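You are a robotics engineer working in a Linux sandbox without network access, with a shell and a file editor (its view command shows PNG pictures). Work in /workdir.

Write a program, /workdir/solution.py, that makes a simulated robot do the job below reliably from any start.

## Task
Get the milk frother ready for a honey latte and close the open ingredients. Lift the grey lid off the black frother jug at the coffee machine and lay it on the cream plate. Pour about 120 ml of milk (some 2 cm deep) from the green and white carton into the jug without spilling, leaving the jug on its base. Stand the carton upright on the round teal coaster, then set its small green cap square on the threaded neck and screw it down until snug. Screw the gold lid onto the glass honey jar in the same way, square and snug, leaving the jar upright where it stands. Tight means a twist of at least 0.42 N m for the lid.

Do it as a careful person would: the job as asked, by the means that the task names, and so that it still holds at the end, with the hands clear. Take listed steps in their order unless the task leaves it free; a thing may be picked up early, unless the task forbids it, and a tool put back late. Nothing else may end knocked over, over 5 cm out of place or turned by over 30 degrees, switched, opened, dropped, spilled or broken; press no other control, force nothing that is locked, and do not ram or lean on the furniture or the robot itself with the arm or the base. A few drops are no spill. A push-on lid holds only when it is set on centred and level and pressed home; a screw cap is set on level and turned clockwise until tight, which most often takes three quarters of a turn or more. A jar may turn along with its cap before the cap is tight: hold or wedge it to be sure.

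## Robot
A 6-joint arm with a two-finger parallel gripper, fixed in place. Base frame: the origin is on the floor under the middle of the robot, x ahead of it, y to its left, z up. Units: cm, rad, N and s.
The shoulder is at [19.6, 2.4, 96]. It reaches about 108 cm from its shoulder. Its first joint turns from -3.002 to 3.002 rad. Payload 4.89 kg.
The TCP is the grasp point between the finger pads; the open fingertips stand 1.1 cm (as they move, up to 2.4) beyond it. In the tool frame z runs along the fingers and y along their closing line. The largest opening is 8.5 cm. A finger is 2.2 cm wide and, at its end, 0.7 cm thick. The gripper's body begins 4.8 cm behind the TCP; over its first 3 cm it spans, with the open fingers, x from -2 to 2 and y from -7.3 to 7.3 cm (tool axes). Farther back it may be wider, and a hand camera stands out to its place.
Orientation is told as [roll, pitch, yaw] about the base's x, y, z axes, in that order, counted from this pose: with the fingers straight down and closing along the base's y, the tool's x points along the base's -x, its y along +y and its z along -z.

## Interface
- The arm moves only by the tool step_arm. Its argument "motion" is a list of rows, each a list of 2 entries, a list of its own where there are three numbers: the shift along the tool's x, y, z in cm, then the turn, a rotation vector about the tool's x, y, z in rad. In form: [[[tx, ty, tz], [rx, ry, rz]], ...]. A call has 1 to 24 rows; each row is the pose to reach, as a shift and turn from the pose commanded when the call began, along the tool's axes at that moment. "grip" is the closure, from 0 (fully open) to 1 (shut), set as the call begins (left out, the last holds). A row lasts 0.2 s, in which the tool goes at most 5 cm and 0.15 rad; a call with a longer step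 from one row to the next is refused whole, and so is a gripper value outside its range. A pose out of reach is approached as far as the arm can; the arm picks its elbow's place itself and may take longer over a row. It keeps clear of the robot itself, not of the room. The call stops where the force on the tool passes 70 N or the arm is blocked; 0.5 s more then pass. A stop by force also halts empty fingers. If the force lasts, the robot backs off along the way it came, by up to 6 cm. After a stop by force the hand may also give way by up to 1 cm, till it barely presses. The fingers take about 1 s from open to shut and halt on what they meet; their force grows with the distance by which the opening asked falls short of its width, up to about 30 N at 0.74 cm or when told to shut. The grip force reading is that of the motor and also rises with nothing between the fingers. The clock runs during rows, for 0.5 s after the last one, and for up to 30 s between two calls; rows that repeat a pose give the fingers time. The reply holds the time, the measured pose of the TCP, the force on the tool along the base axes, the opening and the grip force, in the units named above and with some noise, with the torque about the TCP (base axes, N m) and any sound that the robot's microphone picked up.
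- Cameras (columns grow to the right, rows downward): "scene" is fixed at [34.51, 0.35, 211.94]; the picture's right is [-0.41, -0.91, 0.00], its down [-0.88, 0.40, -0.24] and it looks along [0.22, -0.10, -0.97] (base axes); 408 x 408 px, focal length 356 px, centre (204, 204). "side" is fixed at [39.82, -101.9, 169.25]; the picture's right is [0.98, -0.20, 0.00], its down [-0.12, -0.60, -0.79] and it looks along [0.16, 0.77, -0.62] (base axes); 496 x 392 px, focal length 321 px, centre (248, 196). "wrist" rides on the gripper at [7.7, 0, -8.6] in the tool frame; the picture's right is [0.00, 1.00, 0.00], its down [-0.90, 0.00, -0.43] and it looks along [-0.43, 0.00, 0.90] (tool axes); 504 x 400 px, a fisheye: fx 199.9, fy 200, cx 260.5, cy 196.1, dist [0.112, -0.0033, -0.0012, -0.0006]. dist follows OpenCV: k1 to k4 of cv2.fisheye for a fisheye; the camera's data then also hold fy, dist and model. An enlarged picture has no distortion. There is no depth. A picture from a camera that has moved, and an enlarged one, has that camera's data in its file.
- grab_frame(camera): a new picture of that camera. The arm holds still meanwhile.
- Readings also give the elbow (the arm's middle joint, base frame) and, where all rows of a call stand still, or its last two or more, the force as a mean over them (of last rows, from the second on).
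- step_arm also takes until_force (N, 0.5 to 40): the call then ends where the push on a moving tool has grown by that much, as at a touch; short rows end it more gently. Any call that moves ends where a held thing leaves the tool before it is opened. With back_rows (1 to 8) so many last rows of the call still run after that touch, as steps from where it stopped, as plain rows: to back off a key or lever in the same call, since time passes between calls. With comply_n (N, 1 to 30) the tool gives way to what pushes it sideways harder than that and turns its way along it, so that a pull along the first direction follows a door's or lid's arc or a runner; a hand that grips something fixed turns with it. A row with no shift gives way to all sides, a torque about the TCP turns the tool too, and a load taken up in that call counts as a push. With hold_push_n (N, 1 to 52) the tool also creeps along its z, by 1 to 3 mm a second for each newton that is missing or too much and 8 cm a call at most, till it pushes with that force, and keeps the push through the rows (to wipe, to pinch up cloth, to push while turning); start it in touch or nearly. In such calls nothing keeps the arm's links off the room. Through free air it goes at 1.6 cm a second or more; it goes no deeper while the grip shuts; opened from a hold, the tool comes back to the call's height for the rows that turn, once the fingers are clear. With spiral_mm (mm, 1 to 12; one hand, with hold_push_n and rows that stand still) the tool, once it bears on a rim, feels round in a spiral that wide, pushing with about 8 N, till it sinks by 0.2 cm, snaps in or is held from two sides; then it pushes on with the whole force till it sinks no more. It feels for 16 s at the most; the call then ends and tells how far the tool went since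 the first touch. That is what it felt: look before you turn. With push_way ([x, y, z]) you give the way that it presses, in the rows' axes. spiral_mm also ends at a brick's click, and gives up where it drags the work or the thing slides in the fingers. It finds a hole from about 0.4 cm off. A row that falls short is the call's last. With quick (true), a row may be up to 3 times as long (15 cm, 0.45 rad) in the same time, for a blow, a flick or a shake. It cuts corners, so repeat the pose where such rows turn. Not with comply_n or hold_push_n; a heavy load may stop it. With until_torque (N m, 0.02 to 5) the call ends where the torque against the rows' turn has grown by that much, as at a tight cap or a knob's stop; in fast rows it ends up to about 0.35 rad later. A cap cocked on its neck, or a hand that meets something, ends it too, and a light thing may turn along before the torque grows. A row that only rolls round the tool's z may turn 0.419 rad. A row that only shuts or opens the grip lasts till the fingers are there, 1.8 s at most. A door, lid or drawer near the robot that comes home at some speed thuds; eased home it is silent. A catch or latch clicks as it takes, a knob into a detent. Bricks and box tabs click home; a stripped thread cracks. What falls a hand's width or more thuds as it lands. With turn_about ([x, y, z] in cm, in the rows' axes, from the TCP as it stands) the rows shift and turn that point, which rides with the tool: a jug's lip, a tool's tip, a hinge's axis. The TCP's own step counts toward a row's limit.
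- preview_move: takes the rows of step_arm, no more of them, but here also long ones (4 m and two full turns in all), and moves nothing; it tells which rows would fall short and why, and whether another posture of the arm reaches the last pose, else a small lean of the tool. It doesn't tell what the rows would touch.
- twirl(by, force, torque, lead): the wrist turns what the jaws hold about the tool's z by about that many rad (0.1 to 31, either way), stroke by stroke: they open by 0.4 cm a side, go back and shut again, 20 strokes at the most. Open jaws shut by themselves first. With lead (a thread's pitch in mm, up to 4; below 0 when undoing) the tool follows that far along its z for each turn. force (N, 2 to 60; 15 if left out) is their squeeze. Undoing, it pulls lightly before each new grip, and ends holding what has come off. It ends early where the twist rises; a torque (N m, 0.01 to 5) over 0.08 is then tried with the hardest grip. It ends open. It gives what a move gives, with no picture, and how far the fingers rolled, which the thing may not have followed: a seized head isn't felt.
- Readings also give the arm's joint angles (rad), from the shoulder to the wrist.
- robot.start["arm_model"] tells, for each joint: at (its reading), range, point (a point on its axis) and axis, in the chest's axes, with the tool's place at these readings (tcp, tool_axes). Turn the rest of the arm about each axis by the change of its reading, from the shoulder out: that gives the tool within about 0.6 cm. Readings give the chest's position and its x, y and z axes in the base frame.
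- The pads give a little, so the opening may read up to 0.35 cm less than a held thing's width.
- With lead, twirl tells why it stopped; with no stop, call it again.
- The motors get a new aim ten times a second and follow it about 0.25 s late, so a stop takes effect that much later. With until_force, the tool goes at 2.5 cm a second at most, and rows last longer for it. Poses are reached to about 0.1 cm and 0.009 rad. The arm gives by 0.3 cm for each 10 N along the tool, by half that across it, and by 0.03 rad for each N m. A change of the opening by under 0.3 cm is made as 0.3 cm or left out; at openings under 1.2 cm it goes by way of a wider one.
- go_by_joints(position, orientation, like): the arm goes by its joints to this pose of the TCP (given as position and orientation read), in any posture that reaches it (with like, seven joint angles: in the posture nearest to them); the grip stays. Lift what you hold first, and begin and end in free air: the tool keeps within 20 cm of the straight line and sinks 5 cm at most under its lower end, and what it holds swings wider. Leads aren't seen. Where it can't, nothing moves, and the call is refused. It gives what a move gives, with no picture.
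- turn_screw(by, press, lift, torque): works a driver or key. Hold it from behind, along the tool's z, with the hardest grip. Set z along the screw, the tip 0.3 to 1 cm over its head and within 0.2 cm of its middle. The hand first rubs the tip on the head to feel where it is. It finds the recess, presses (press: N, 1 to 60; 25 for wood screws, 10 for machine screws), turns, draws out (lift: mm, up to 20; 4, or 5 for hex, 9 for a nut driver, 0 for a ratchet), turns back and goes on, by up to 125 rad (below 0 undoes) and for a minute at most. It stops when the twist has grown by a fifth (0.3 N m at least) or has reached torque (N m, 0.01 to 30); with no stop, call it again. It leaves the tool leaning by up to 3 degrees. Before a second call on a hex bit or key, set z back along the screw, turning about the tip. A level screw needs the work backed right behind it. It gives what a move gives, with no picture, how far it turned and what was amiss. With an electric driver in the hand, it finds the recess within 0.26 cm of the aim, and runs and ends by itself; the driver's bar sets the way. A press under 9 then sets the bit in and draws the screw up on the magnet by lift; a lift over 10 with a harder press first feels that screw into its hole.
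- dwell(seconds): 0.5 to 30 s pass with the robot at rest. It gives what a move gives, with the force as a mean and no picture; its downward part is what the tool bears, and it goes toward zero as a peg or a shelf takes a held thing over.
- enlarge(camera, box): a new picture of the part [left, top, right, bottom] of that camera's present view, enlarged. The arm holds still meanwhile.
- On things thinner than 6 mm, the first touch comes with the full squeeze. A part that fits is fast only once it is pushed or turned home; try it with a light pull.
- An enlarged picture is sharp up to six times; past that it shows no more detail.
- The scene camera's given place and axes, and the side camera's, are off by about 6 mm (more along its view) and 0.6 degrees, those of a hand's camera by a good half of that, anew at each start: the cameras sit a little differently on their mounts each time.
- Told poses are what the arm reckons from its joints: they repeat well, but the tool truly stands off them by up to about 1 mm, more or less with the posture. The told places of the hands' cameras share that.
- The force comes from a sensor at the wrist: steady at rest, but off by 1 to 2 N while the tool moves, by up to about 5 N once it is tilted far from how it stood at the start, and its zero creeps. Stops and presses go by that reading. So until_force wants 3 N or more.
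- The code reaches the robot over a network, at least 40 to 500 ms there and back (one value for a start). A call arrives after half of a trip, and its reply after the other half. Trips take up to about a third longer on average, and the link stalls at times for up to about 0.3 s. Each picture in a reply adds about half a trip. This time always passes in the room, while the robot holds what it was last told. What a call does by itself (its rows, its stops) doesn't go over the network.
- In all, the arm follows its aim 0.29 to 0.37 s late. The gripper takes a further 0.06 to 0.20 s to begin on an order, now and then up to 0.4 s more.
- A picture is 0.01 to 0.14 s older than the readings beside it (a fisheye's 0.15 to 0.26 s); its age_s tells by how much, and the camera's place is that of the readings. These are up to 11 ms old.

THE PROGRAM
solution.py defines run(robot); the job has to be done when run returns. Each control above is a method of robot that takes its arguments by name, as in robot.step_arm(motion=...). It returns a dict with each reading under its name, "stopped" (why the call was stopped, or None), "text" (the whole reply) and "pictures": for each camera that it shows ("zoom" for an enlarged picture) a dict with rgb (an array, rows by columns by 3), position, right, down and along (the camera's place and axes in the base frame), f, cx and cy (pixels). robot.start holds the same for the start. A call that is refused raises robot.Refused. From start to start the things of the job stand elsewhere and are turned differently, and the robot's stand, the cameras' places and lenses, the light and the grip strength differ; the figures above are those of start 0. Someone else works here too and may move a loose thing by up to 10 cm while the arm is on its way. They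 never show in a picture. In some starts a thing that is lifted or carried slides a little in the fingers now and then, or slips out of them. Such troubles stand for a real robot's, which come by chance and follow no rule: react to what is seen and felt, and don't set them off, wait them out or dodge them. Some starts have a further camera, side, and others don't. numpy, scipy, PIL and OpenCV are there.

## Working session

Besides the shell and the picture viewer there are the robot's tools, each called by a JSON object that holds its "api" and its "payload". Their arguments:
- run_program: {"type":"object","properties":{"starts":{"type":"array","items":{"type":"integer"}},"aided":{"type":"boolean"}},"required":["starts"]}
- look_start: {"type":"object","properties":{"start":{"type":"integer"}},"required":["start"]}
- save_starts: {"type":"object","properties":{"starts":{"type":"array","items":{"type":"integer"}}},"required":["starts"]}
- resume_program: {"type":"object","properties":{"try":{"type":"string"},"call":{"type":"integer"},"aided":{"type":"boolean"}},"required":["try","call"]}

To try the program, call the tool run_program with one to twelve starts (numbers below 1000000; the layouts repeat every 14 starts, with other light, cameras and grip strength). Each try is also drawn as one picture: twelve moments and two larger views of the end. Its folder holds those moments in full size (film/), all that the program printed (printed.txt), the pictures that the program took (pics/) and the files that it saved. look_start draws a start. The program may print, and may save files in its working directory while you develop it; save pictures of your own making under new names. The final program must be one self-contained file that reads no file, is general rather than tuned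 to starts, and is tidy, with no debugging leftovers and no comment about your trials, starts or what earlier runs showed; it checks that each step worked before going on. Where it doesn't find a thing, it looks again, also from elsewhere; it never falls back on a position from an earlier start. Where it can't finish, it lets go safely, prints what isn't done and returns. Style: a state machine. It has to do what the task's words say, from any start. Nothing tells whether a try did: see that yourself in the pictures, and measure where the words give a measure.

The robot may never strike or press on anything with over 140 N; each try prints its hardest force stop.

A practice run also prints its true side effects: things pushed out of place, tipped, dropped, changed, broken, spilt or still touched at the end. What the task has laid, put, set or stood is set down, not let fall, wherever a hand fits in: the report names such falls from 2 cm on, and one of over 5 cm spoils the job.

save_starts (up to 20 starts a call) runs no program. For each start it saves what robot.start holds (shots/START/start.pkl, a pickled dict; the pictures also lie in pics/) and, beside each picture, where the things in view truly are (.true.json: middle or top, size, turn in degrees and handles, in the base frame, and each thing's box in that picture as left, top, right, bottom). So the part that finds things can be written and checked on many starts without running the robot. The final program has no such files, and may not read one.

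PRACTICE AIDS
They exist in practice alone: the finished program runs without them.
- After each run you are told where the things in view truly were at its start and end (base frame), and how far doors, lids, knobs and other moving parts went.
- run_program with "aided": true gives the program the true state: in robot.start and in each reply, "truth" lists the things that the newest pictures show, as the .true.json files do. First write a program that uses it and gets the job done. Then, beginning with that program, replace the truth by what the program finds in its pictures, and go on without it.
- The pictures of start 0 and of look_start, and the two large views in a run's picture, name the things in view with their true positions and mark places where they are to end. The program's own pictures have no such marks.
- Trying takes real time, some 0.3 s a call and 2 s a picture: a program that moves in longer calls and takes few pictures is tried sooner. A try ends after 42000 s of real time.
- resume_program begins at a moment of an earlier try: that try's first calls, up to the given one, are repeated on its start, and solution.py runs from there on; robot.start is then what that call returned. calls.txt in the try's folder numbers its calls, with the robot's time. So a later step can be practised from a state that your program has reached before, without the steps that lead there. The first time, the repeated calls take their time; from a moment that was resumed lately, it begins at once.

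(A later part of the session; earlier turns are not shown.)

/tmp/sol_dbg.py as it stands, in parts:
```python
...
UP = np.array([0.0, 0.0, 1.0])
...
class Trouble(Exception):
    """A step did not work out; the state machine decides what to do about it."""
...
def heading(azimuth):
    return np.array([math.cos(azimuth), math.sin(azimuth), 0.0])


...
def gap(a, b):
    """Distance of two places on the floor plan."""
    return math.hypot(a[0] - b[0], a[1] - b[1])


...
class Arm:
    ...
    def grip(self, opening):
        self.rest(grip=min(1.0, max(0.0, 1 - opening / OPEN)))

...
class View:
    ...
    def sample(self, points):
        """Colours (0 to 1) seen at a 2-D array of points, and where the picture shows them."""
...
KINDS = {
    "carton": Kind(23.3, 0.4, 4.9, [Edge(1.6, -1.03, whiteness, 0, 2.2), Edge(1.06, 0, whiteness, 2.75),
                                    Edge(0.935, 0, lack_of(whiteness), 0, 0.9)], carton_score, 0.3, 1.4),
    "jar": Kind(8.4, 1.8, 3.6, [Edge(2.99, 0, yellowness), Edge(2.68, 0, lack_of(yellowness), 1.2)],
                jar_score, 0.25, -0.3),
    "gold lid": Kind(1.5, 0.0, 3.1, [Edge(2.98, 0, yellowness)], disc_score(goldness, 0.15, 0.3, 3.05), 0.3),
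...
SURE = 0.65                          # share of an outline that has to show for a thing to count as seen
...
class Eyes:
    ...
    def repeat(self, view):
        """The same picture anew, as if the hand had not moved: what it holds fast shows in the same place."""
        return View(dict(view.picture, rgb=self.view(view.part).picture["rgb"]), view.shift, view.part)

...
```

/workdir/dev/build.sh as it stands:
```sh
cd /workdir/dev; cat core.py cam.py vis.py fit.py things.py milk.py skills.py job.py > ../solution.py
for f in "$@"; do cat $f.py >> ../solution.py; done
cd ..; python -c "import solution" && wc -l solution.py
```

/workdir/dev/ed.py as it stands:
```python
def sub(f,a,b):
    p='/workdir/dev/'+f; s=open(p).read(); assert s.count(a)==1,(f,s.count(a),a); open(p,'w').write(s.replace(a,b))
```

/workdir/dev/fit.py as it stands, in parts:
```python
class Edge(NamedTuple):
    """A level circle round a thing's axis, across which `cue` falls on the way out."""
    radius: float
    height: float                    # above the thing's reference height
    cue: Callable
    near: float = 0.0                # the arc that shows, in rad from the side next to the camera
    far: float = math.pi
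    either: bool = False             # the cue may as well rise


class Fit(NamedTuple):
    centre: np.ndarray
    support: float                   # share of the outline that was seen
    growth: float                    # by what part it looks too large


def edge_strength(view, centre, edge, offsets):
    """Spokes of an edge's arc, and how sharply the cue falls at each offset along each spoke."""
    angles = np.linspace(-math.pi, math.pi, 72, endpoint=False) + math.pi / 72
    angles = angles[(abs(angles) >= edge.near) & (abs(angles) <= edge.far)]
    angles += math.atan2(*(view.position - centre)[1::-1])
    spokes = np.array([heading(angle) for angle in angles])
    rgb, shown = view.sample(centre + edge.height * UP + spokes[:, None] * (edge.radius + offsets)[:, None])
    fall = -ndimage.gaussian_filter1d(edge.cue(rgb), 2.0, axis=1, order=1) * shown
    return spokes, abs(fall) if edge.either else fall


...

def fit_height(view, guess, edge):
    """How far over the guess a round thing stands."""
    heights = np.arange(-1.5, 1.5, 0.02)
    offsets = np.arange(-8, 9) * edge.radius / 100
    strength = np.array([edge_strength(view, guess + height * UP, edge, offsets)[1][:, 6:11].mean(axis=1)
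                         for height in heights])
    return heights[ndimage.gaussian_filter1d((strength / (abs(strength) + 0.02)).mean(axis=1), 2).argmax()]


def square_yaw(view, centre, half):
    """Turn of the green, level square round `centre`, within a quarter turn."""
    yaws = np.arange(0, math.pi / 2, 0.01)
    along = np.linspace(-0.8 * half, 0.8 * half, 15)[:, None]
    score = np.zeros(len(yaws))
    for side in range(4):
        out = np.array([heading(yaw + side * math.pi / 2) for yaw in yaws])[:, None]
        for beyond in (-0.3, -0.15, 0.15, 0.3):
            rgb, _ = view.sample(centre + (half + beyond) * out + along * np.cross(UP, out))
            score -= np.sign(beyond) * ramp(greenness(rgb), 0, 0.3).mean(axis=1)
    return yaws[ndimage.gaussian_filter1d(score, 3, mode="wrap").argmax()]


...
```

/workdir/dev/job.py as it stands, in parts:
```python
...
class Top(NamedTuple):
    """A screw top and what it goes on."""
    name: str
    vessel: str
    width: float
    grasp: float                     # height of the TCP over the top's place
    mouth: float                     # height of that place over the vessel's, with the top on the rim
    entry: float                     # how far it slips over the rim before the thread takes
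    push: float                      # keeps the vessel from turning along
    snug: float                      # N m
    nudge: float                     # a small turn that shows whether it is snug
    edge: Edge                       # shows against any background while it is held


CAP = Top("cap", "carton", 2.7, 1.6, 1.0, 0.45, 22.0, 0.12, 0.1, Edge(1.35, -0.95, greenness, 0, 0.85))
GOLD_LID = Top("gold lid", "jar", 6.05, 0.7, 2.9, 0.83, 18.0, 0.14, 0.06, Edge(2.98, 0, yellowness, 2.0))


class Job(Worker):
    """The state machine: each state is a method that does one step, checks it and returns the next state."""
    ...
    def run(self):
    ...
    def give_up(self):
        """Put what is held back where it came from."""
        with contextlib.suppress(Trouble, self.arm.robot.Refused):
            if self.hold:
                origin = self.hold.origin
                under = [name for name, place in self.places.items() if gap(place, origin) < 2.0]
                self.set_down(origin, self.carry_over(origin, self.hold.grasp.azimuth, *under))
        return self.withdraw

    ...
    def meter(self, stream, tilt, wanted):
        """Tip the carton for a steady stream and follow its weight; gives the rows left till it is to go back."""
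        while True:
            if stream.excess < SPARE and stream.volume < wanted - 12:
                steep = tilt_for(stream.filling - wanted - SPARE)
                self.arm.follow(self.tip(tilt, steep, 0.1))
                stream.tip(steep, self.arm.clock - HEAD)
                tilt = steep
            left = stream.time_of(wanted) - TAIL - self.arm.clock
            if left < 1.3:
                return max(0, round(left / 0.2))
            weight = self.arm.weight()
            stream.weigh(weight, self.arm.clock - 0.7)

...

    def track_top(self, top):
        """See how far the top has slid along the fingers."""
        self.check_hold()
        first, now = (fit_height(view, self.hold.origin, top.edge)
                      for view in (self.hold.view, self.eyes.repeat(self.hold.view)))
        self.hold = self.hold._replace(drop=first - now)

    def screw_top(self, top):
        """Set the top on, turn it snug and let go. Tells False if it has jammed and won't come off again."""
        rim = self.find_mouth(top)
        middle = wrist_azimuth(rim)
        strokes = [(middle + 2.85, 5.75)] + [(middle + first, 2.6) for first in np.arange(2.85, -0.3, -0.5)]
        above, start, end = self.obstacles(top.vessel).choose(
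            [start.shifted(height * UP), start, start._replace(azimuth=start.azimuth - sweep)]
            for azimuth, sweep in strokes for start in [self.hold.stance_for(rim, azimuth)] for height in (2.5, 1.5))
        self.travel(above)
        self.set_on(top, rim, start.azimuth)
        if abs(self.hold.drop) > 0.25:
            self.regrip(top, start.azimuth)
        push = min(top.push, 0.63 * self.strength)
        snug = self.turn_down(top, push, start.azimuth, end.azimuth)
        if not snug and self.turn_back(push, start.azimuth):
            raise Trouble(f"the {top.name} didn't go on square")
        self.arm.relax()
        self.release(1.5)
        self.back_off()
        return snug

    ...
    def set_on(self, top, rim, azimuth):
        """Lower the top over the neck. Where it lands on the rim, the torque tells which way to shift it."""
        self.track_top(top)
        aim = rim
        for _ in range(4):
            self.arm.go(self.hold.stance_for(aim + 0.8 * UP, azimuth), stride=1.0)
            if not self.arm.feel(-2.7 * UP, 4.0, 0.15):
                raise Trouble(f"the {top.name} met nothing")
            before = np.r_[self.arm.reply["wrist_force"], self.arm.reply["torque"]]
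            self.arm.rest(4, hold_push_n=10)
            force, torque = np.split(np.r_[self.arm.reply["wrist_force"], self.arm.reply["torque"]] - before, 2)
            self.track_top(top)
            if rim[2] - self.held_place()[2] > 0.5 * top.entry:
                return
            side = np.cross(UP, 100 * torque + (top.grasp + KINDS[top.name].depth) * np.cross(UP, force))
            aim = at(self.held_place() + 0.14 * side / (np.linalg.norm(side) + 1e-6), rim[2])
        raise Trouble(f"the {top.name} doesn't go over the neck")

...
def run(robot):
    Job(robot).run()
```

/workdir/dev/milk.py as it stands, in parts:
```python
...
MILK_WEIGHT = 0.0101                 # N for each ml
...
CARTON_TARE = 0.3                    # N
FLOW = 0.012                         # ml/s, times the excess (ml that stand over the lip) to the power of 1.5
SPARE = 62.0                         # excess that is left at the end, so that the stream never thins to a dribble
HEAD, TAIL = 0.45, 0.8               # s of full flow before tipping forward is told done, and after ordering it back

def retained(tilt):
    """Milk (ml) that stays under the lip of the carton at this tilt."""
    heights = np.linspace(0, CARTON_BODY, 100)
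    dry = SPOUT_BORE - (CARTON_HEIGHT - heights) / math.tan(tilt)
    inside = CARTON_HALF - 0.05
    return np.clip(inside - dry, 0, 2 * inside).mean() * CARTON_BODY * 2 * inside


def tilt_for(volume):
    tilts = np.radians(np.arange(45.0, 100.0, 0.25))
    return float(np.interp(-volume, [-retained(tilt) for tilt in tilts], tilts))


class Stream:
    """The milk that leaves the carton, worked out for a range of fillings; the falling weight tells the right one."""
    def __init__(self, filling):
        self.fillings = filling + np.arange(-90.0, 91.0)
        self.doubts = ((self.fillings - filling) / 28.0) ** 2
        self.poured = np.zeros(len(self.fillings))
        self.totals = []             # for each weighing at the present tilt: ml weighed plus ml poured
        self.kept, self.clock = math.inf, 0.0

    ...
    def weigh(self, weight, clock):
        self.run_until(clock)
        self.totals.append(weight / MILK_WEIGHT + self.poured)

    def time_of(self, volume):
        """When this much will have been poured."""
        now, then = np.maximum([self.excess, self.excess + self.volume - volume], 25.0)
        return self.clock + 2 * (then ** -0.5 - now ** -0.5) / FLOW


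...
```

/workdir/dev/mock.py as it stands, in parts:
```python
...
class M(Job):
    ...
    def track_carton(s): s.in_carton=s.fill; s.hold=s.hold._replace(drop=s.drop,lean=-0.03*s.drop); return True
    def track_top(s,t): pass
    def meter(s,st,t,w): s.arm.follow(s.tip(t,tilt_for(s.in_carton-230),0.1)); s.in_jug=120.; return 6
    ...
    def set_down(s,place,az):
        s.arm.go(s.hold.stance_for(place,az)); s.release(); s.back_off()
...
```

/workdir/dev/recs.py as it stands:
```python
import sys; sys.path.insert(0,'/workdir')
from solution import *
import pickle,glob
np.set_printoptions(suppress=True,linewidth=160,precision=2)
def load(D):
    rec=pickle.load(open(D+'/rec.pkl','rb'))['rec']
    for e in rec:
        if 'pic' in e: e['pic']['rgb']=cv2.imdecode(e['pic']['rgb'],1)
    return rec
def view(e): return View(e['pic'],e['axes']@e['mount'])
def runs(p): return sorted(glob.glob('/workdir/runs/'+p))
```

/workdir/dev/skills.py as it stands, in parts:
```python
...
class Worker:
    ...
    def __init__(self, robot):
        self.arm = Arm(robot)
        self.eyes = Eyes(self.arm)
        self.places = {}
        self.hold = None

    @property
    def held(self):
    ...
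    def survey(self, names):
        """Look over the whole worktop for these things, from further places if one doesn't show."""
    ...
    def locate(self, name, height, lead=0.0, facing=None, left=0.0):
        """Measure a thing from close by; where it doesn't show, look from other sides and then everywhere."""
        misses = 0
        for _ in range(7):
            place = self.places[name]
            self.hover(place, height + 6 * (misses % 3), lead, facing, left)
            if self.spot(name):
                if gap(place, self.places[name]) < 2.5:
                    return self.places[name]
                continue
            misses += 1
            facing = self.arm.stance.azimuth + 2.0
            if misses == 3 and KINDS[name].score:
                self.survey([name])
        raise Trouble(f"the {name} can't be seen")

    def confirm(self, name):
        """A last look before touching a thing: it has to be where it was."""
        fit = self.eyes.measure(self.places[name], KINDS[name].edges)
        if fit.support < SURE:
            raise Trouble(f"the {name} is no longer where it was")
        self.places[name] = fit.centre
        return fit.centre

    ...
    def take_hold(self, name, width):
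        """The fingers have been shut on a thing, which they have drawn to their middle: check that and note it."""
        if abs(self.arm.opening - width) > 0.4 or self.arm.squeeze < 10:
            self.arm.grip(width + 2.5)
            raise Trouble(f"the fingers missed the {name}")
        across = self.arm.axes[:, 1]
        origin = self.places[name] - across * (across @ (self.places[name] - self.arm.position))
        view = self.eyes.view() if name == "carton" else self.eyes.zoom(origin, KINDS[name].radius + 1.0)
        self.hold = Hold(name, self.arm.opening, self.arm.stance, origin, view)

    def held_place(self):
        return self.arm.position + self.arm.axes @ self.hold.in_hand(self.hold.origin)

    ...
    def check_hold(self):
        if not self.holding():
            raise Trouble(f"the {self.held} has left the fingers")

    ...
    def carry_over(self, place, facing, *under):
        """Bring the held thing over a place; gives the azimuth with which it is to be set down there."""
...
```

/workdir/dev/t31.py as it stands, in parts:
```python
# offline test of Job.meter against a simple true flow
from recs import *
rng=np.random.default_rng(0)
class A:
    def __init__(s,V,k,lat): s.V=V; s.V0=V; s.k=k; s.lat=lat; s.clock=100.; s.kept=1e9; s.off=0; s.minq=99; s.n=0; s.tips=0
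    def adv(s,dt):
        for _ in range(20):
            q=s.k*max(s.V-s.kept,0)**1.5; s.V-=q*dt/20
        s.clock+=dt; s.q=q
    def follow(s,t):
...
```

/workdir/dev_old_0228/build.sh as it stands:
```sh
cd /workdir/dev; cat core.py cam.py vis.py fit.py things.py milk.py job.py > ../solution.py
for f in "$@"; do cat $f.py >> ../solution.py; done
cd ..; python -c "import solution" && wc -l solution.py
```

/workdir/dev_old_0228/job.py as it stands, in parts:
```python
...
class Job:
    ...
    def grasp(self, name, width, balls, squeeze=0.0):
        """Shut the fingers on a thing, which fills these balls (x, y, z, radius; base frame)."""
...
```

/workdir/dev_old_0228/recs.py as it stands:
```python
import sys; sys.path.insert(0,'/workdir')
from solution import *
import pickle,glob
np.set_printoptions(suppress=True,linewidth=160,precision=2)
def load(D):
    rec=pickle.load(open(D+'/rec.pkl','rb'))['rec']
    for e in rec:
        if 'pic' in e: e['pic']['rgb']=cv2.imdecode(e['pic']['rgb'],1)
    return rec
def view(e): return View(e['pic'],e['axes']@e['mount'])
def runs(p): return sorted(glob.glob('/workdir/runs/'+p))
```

View /workdir/dev/m.png

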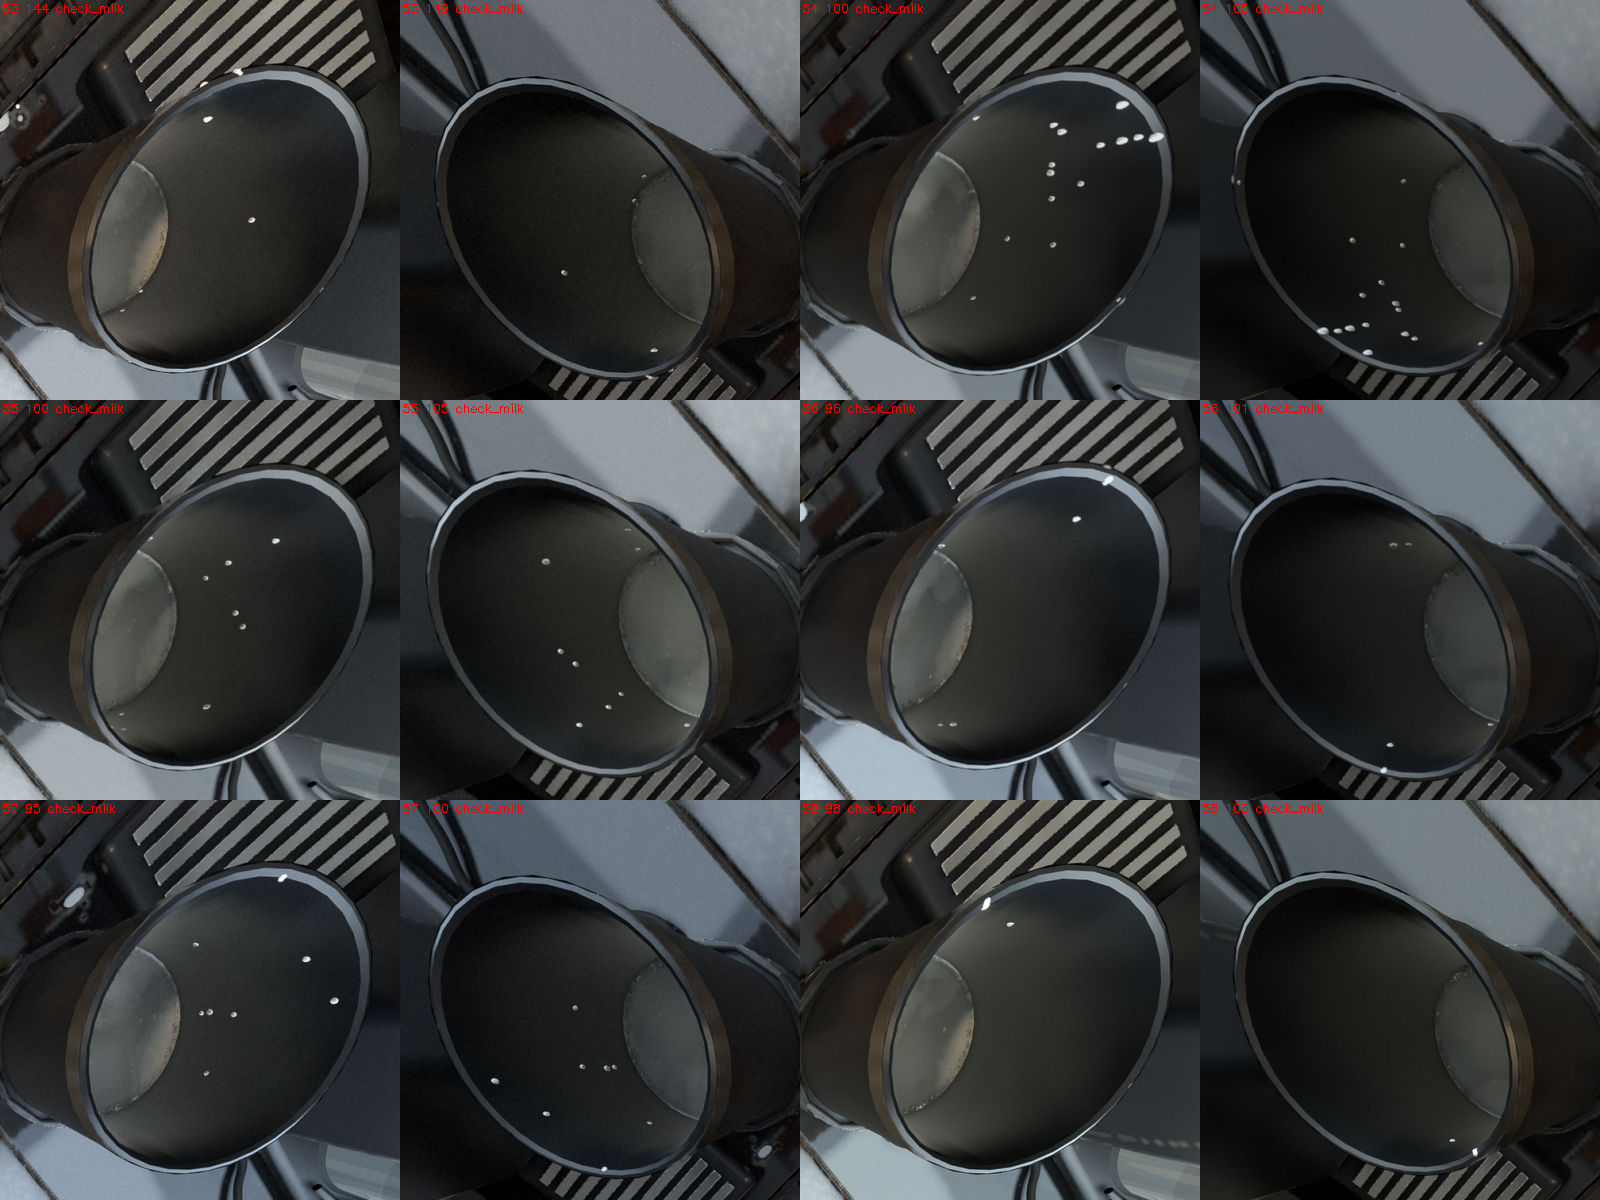

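```bash
cd /workdir/dev; python - <<'EOF'
from ed import sub
sub('milk.py','FLOW = 0.012 ','FLOW = 0.02  ')
sub('milk.py','SPARE = 62.0 ','SPARE = 48.0 ')
sub('milk.py','HEAD, TAIL = 0.45, 0.8 ','HEAD, TAIL = 0.7, 0.8  ')
sub('milk.py','(self.fillings - filling) / 28.0','(self.fillings - filling) / 22.0')
sub('milk.py','- volume], 25.0)','- volume], 20.0)')
s=open('fit.py').read()
a=s.index('def fit_height'); b=s.index('def square_yaw')
s=s[:a]+'''def fit_shift(view, guess, edges, way, sideways, upward):
    """How far a round thing stands from the guess, along a level way and upward, within these reaches."""
    ahead, up = np.meshgrid(*(np.arange(-reach, reach + 0.01, 0.025) for reach in (sideways, upward)))
    centres = guess + ahead.reshape(-1, 1, 1) * way + up.reshape(-1, 1, 1) * UP
    score = 0.0
    for edge in edges:
        spokes = edge.spokes(view, guess)
        inner, outer = (edge.cue(view.sample(centres + edge.height * UP + (edge.radius + offset) * spokes)[0])
                        for offset in (-0.035, 0.035))
        fall = abs(inner - outer) if edge.either else inner - outer
        score += (fall / (abs(fall) + 0.08)).sum(axis=1)
    best = ndimage.gaussian_filter(score.reshape(up.shape), 1.0).argmax()
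    return np.array([ahead.flat[best], up.flat[best]])


'''+s[b:]
open('fit.py','w').write(s)
sub('fit.py','''    either: bool = False             # the cue may as well rise
''','''    either: bool = False             # the cue may as well rise

    def spokes(self, view, centre):
        """The ways from the axis to points of the arc."""
        angles = np.linspace(-math.pi, math.pi, 72, endpoint=False) + math.pi / 72
        angles = angles[(abs(angles) >= self.near) & (abs(angles) <= self.far)]
        return np.array([heading(angle) for angle in angles + math.atan2(*(view.position - centre)[1::-1])])
''')
sub('fit.py','''    angles = np.linspace(-math.pi, math.pi, 72, endpoint=False) + math.pi / 72
    angles = angles[(abs(angles) >= edge.near) & (abs(angles) <= edge.far)]
    angles += math.atan2(*(view.position - centre)[1::-1])
    spokes = np.array([heading(angle) for angle in angles])
''','''    spokes = edge.spokes(view, centre)
''')
sub('job.py','''    edge: Edge                       # shows against any background while it is held
''','''    edges: list                      # what shows of it in the fingers; the first does so against any background
''')
sub('job.py','''22.0, 0.12, 0.1, Edge(1.35, -0.95, greenness, 0, 0.85))''','''22.0, 0.12, 0.1,
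          [Edge(1.35, -0.95, greenness, 0, 1.1), Edge(1.29, 0, vivid_green, 1.9, either=True)])''')
sub('job.py','''0.14, 0.06, Edge(2.98, 0, yellowness, 2.0))''','''0.14, 0.06,
               [Edge(2.98, 0, yellowness, 1.9), Edge(2.98, 0, yellowness, 0, 1.3)])''')
s=open('job.py').read()
a=s.index('    def track_top'); b=s.index('    def screw_top')
s=s[:a]+'''    def track_top(self, top):
        """See how far the top has slid along the fingers; tells whether it has kept to the hand's axis."""
        self.check_hold()
        hold, view = self.hold, self.eyes.repeat(self.hold.view)

        def slide(edges, sideways):
            way = heading(hold.grasp.azimuth)
            return (fit_shift(view, hold.origin, edges, way, 4 * sideways, 1.4)
                    - fit_shift(hold.view, hold.origin, edges, way, sideways, 0.4))

        rise = slide(top.edges[:1], 0.0)[1]
        if abs(rise) > 0.2 and abs(slide(top.edges, 0.3)[0]) > 0.25:
            return False
        self.hold = hold._replace(drop=-rise)
        return True

'''+s[b:]
open('job.py','w').write(s)
sub('job.py','''        self.track_top(top)
        aim = rim
''','''        if not self.track_top(top):
            self.put_back()
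            raise Trouble(f"the {top.name} had slid sideways in the fingers")
        aim = rim
''')
sub('job.py','''            self.track_top(top)
            if rim[2] - self.held_place()[2] > 0.5 * top.entry:
''','''            if self.track_top(top) and rim[2] - self.held_place()[2] > 0.5 * top.entry:
''')
sub('job.py','''        """Put what is held back where it came from."""
        with contextlib.suppress(Trouble, self.arm.robot.Refused):
            if self.hold:
                origin = self.hold.origin
                under = [name for name, place in self.places.items() if gap(place, origin) < 2.0]
                self.set_down(origin, self.carry_over(origin, self.hold.grasp.azimuth, *under))
''','''        with contextlib.suppress(Trouble, self.arm.robot.Refused):
            if self.hold:
                self.put_back()
''')
s=open('skills.py').read().rstrip('\n')+'''

    def put_back(self):
        """Set the held thing down where it was taken."""
        origin = self.hold.origin
        under = [name for name, place in self.places.items() if gap(place, origin) < 2.0]
        self.set_down(origin, self.carry_over(origin, self.hold.grasp.azimuth, *under))


'''
open('skills.py','w').write(s)
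sub('skills.py','''        self.places = {}
        self.hold = None
''','''        self.places = {}
        self.doubts = collections.Counter()      # how often a thing has not been where it was measured
        self.hold = None
''')
sub('skills.py','''        misses = 0
        for _ in range(7):
''','''        if self.doubts[name] > 1 and KINDS[name].score:
            del self.doubts[name]
            self.survey([name])
        misses = 0
        for _ in range(7):
''')
sub('skills.py','''        if fit.support < SURE:
            raise Trouble(f"the {name} is no longer''','''        if fit.support < SURE:
            self.doubts[name] += 1
            raise Trouble(f"the {name} is no longer''')
sub('skills.py','''            self.arm.grip(width + 2.5)
''','''            self.arm.grip(width + 2.5)
            self.doubts[name] += 1
''')
EOF
cat > weighcheck.py <<'EOF'
_track=Job.track_carton
def track_and_weigh(self):
    ok=_track(self); st=self.arm.robot.state; self.__dict__.setdefault('seq',[]).append(st)
    if ok and self.seq[-2:]==['pour','pour'] and self.seq[-3:]!=['pour']*3: self.w0=(self.arm.weigh()+self.arm.weigh())/2; ok=_track(self)
    if self.seq[-4:]==['pour']*3+['stand_carton']: print('WEIGHED %.0f metered %.0f'%((self.w0-(self.arm.weigh()+self.arm.weigh())/2)/MILK_WEIGHT,self.in_jug))
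    return ok
Job.track_carton=track_and_weigh
EOF
sed -i 's/def track_top(s,t): pass/def track_top(s,t): return True/' mock.py; sh build.sh; python t31.py; python mock.py 0 1 | head -3; cat > x5.py <<'EOF'
def experiment(job,arm,robot):
    job.doubts=collections.Counter(); job.find_things=job.screw_gold_lid
    job.find_mouth0=job.find_mouth
    job.run()
EOF
python resume.py 025_start57 155 x5.py
```

```text
1545 solution.py
1 mean [121.89   7.39   3.91   8.71   1.24] sd [10.15  2.18  1.57  3.4   0.43] min [98.3   3.57  2.    3.37  1.  ] max [166.86  12.31   8.    21.63   2.  ]
1.3 mean [128.65   6.93   3.48   8.75   1.21] sd [11.95  2.24  1.53  3.42  0.41] min [93.58  3.56  2.    2.55  1.  ] max [175.81  11.96   8.    21.78   2.  ]
0.8 mean [117.07   8.02   4.41   8.44   1.34] sd [8.17 2.06 1.56 2.84 0.47] min [95.97  3.84  2.    3.98  1.  ] max [145.07  12.39   8.    22.34   2.  ]
0 0  t 279 cpu 1.7 least 2.0 [] Done, with 120 ml in the jug.
1 1  t 274 cpu 1.8 least 2.0 [] Done, with 120 ml in the jug.
2 2  t 277 cpu 1.7 least 2.0 [] Done, with 120 ml in the jug.Traceback (most recent call last):
  File "/workdir/dev/mock.py", line 77, in <module>
    for k in sorted(L): trial(k,seed*100+k,seed>0)
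                        ~~~~~^^^^^^^^^^^^^^^^^^^^^
  File "/workdir/dev/mock.py", line 74, in trial
    if not moved or lines[:-1] or 'Done' not in lines[-1] or j.notes or j.least<0.3: print(k,seed,what,'t %.0f cpu %.1f least %.1f'%(j.arm.clock,time.time()-t,j.least),j.notes,' | '.join(x[:60] for x in lines[:3]),flush=True)
                                                                                     ~~~~~^^^^^^^^^^^^^^^^^^^^^^^^^^^^^^^^^^^^^^^^^^^^^^^^^^^^^^^^^^^^^^^^^^^^^^^^^^^^^^^^^^^^^^^^^^^^^^^^^^^^^^^^^^^^^^^^^^^^^^^^^^^^^^^^^^^^^^^
BrokenPipeError: [Errno 32] Broken pipe
Exception ignored on flushing sys.stdout:
BrokenPipeError: [Errno 32] Broken pipe
```

{"api": "resume_program", "payload": {"try": "025_start57", "call": 155, "aided": true}}

```text
start 57: the program ran to its end; ended at 443 s after 69 calls; force stops 0; side effects: none; picture: runs/026_start57/film.png
truly, at the start (base frame, cm): frother lid middle [72.0, 19.2, 118.0], turned 0.0 degrees; side plate middle [88.0, -35.2, 92.6], turned 109.0 degrees; milk carton middle [51.4, -15.5, 103.1], turned 113.0 degrees; frother jug middle [72.0, 19.2, 110.5], turned 0.0 degrees; coaster middle [43.3, -44.0, 91.9], turned 111.0 degrees; preserve jar middle [70.2, -13.4, 96.4], turned -123.0 degrees; flower pitcher middle [52.9, 35.2, 164.8], turned -25.0 degrees; coffee machine lid middle [73.1, 32.8, 128.4], turned to -0.0 degrees (shut 0.0, open 80.0); coffee machine plug middle [68.5, 41.7, 123.5], turned 0.0 degrees
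truly, at the end (base frame, cm): frother lid middle [87.7, -35.1, 93.8], turned -46.0 degrees; side plate middle [88.0, -35.2, 92.6], turned 109.0 degrees; milk carton middle [43.2, -43.3, 103.9], turned 39.0 degrees; frother jug middle [72.0, 19.2, 110.5], turned 0.0 degrees; coaster middle [43.3, -44.0, 91.9], turned 111.0 degrees; preserve jar middle [70.4, -13.5, 96.4], turned -134.0 degrees; lid middle [43.2, -43.3, 115.4], turned -56.0 degrees; lid middle [70.4, -13.5, 100.9], turned -133.0 degrees
truly, parts that move: coffee machine lid turns from 0 (shut) to 80 (open) degrees: -0 at the start, -0 to -0 on the way, -0 at the end; brew button slides from 0 (shut) to 2 (open) mm: -0 at the start, -0 to -0 on the way, -0 at the end; cup size dial turns from -50 (shut) to 50 (open) degrees: -0 at the start, -0 to -0 on the way, 0 at the end; wash program dial turns from -90 (shut) to 45 (open) degrees: -90 at the start, -90 to -90 on the way, -90 at the end; pod drawer slides from 0 (shut) to 240 (open) mm: 0.1 at the start, 0.1 to 0.1 on the way, 0.1 at the end; coffee corner top drawer slides from 0 (shut) to 420 (open) mm: 0 at the start, 0 to 0 on the way, 0 at the end; frother button slides from 0 (shut) to 2 (open) mm: -0 at the start, -0 to -0 on the way, -0 at the end
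screw_gold_lid: the gold lid had slid sideways in the fingers
Done, with 144 ml in the jug.
S 26 carton 810 t 443
```

```bash
cd /workdir/dev; sh build.sh; cat > t37.py <<'EOF'
from recs import *
import functools,solution
solution.retained=retained=functools.lru_cache(None)(retained)
rng=np.random.default_rng(0)
class A:
    def __init__(s,V,k,lat,head): s.V=V; s.V0=V; s.k=k; s.lat=lat; s.clock=100.; s.kept=1e9; s.off=0; s.minq=99; s.maxq=0; s.n=0; s.tips=0; s.head=head
    def adv(s,dt):
        e=s.V-s.kept
        if e>0: e2=(e**-.5+s.k*dt/2)**-2; s.V-=e-e2; s.q=s.k*e2**1.5; s.maxq=max(s.maxq,s.k*e**1.5); s.minq=min(s.minq,s.q)
        s.clock+=dt
    def follow(s,t):
        h=s.head+rng.normal()*0.08; s.adv(s.lat+0.2*t[2]+0.5-h); s.kept=retained(t[1]); s.adv(h); s.off=rng.normal()*15; s.tips+=1
    def weight(s):
        s.adv(s.lat*(1+0.3*rng.random())+0.2); w=(s.V+s.off+rng.normal()*2.5)*MILK_WEIGHT; s.adv(0.7); s.n+=1; return w
class J(Job):
    def __init__(s): pass
    def tip(s,a,b,sw): return a,b,math.ceil(abs(b-a)/sw)
def meter2(s,stream,tilt,wanted,first,thin,spare):
    while True:
        rest=stream.filling-stream.volume
        if stream.excess<thin and wanted-stream.volume>12:
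            steep=tilt_for(rest-min(first,wanted-stream.volume+spare))
            s.arm.follow(s.tip(tilt,steep,0.1)); stream.tip(steep,s.arm.clock-HEAD); tilt=steep
        left=stream.time_of(wanted)-TAIL-s.arm.clock
        if left<1.3: return max(0,round(left/0.2))
        w=s.arm.weight(); stream.weigh(w,s.arm.clock-0.7)
for first,thin,spare in ((200,48,48),(200,38,38),(140,45,45),(125,48,48),(110,48,48),(125,55,45),(100,50,50)):
  o=''
  for kk,head in ((1,.7),(1.25,.7),(1,.5)):
    res=[]
    for i in range(300):
        V=rng.uniform(620,840); j=J(); j.arm=a=A(V,FLOW*kk,rng.uniform(.05,.5),head); est=V+rng.normal()*20; st=Stream(est)
        p=meter2(j,st,tilt_for(est+90),120,first,thin,spare); a.adv(a.lat+0.2*p+0.45); res.append((a.V0-a.V,a.clock-100,a.n,a.minq,a.tips,a.maxq))
    r=np.array(res); o+=' | %.0f+-%.1f (%.0f..%.0f)'%(r[:,0].mean(),r[:,0].std(),*np.percentile(r[:,0],[1,99]))
    if kk==1 and head==.7: o=' t %.1f n %.1f minq %.1f (p5 %.1f) tips %.1f maxq %.0f'%(*r.mean(0)[1:4],np.percentile(r[:,3],5),*r.mean(0)[4:])+o
  print(first,thin,spare,o)
EOF
python t37.py
```

```text
1545 solution.py
200 48 48  t 7.4 n 3.9 minq 7.6 (p5 4.3) tips 1.2 maxq 44 | 120+-8.3 (100..140) | 125+-8.6 (105..145) | 113+-7.7 (92..130)
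200 38 38  t 9.1 n 5.2 minq 5.7 (p5 2.9) tips 1.2 maxq 40 | 120+-7.3 (101..138) | 125+-8.0 (106..147) | 113+-7.2 (97..133)
140 45 45  t 10.1 n 5.8 minq 4.9 (p5 3.6) tips 1.6 maxq 34 | 120+-6.0 (103..133) | 124+-6.8 (111..142) | 114+-6.2 (100..128)
125 48 48  t 10.7 n 6.0 minq 4.9 (p5 4.1) tips 1.9 maxq 29 | 120+-7.2 (102..137) | 123+-7.2 (107..138) | 114+-5.8 (101..128)
110 48 48  t 11.5 n 6.5 minq 4.8 (p5 3.8) tips 2.1 maxq 25 | 120+-7.0 (101..135) | 123+-7.2 (107..139) | 114+-6.8 (100..131)
125 55 45  t 10.3 n 5.6 minq 5.8 (p5 4.8) tips 2.0 maxq 29 | 119+-6.9 (104..133) | 122+-7.5 (105..142) | 114+-7.0 (99..130)
100 50 50  t 12.2 n 6.8 minq 4.9 (p5 3.8) tips 2.5 maxq 21 | 119+-7.9 (101..138) | 123+-8.1 (105..142) | 115+-7.3 (99..133)
```

```bash
cd /workdir/dev; python - <<'EOF'
from ed import sub
sub('job.py','''                steep = tilt_for(stream.filling - wanted - SPARE)
''','''                steep = tilt_for(stream.filling - min(stream.volume + BRISK, wanted + SPARE))
''')
sub('milk.py','''SPARE = 48.0                         # excess that is left at the end, so that the stream never thins to a dribble
''','''SPARE, BRISK = 48.0, 140.0           # with less excess the milk dribbles, with more it splashes
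''')
EOF
sh build.sh; python t31.py; sh build.sh debug weighcheck
```

```text
1545 solution.py
1 mean [119.38   9.42   5.3    6.75   1.59] sd [8.32 1.86 1.34 1.48 0.49] min [87.89  4.49  2.    3.5   1.  ] max [152.62  13.05   8.    15.37   2.  ]
1.3 mean [125.16   9.39   5.22   6.47   1.65] sd [8.97 2.03 1.37 1.66 0.48] min [96.86  4.14  2.    3.16  1.  ] max [156.34  12.88   8.    14.12   2.  ]
0.8 mean [116.55   9.99   5.77   7.03   1.73] sd [7.36 1.51 1.16 1.07 0.44] min [96.98  4.7   3.    3.58  1.  ] max [138.97  12.73   8.    14.98   2.  ]
1611 solution.py
```

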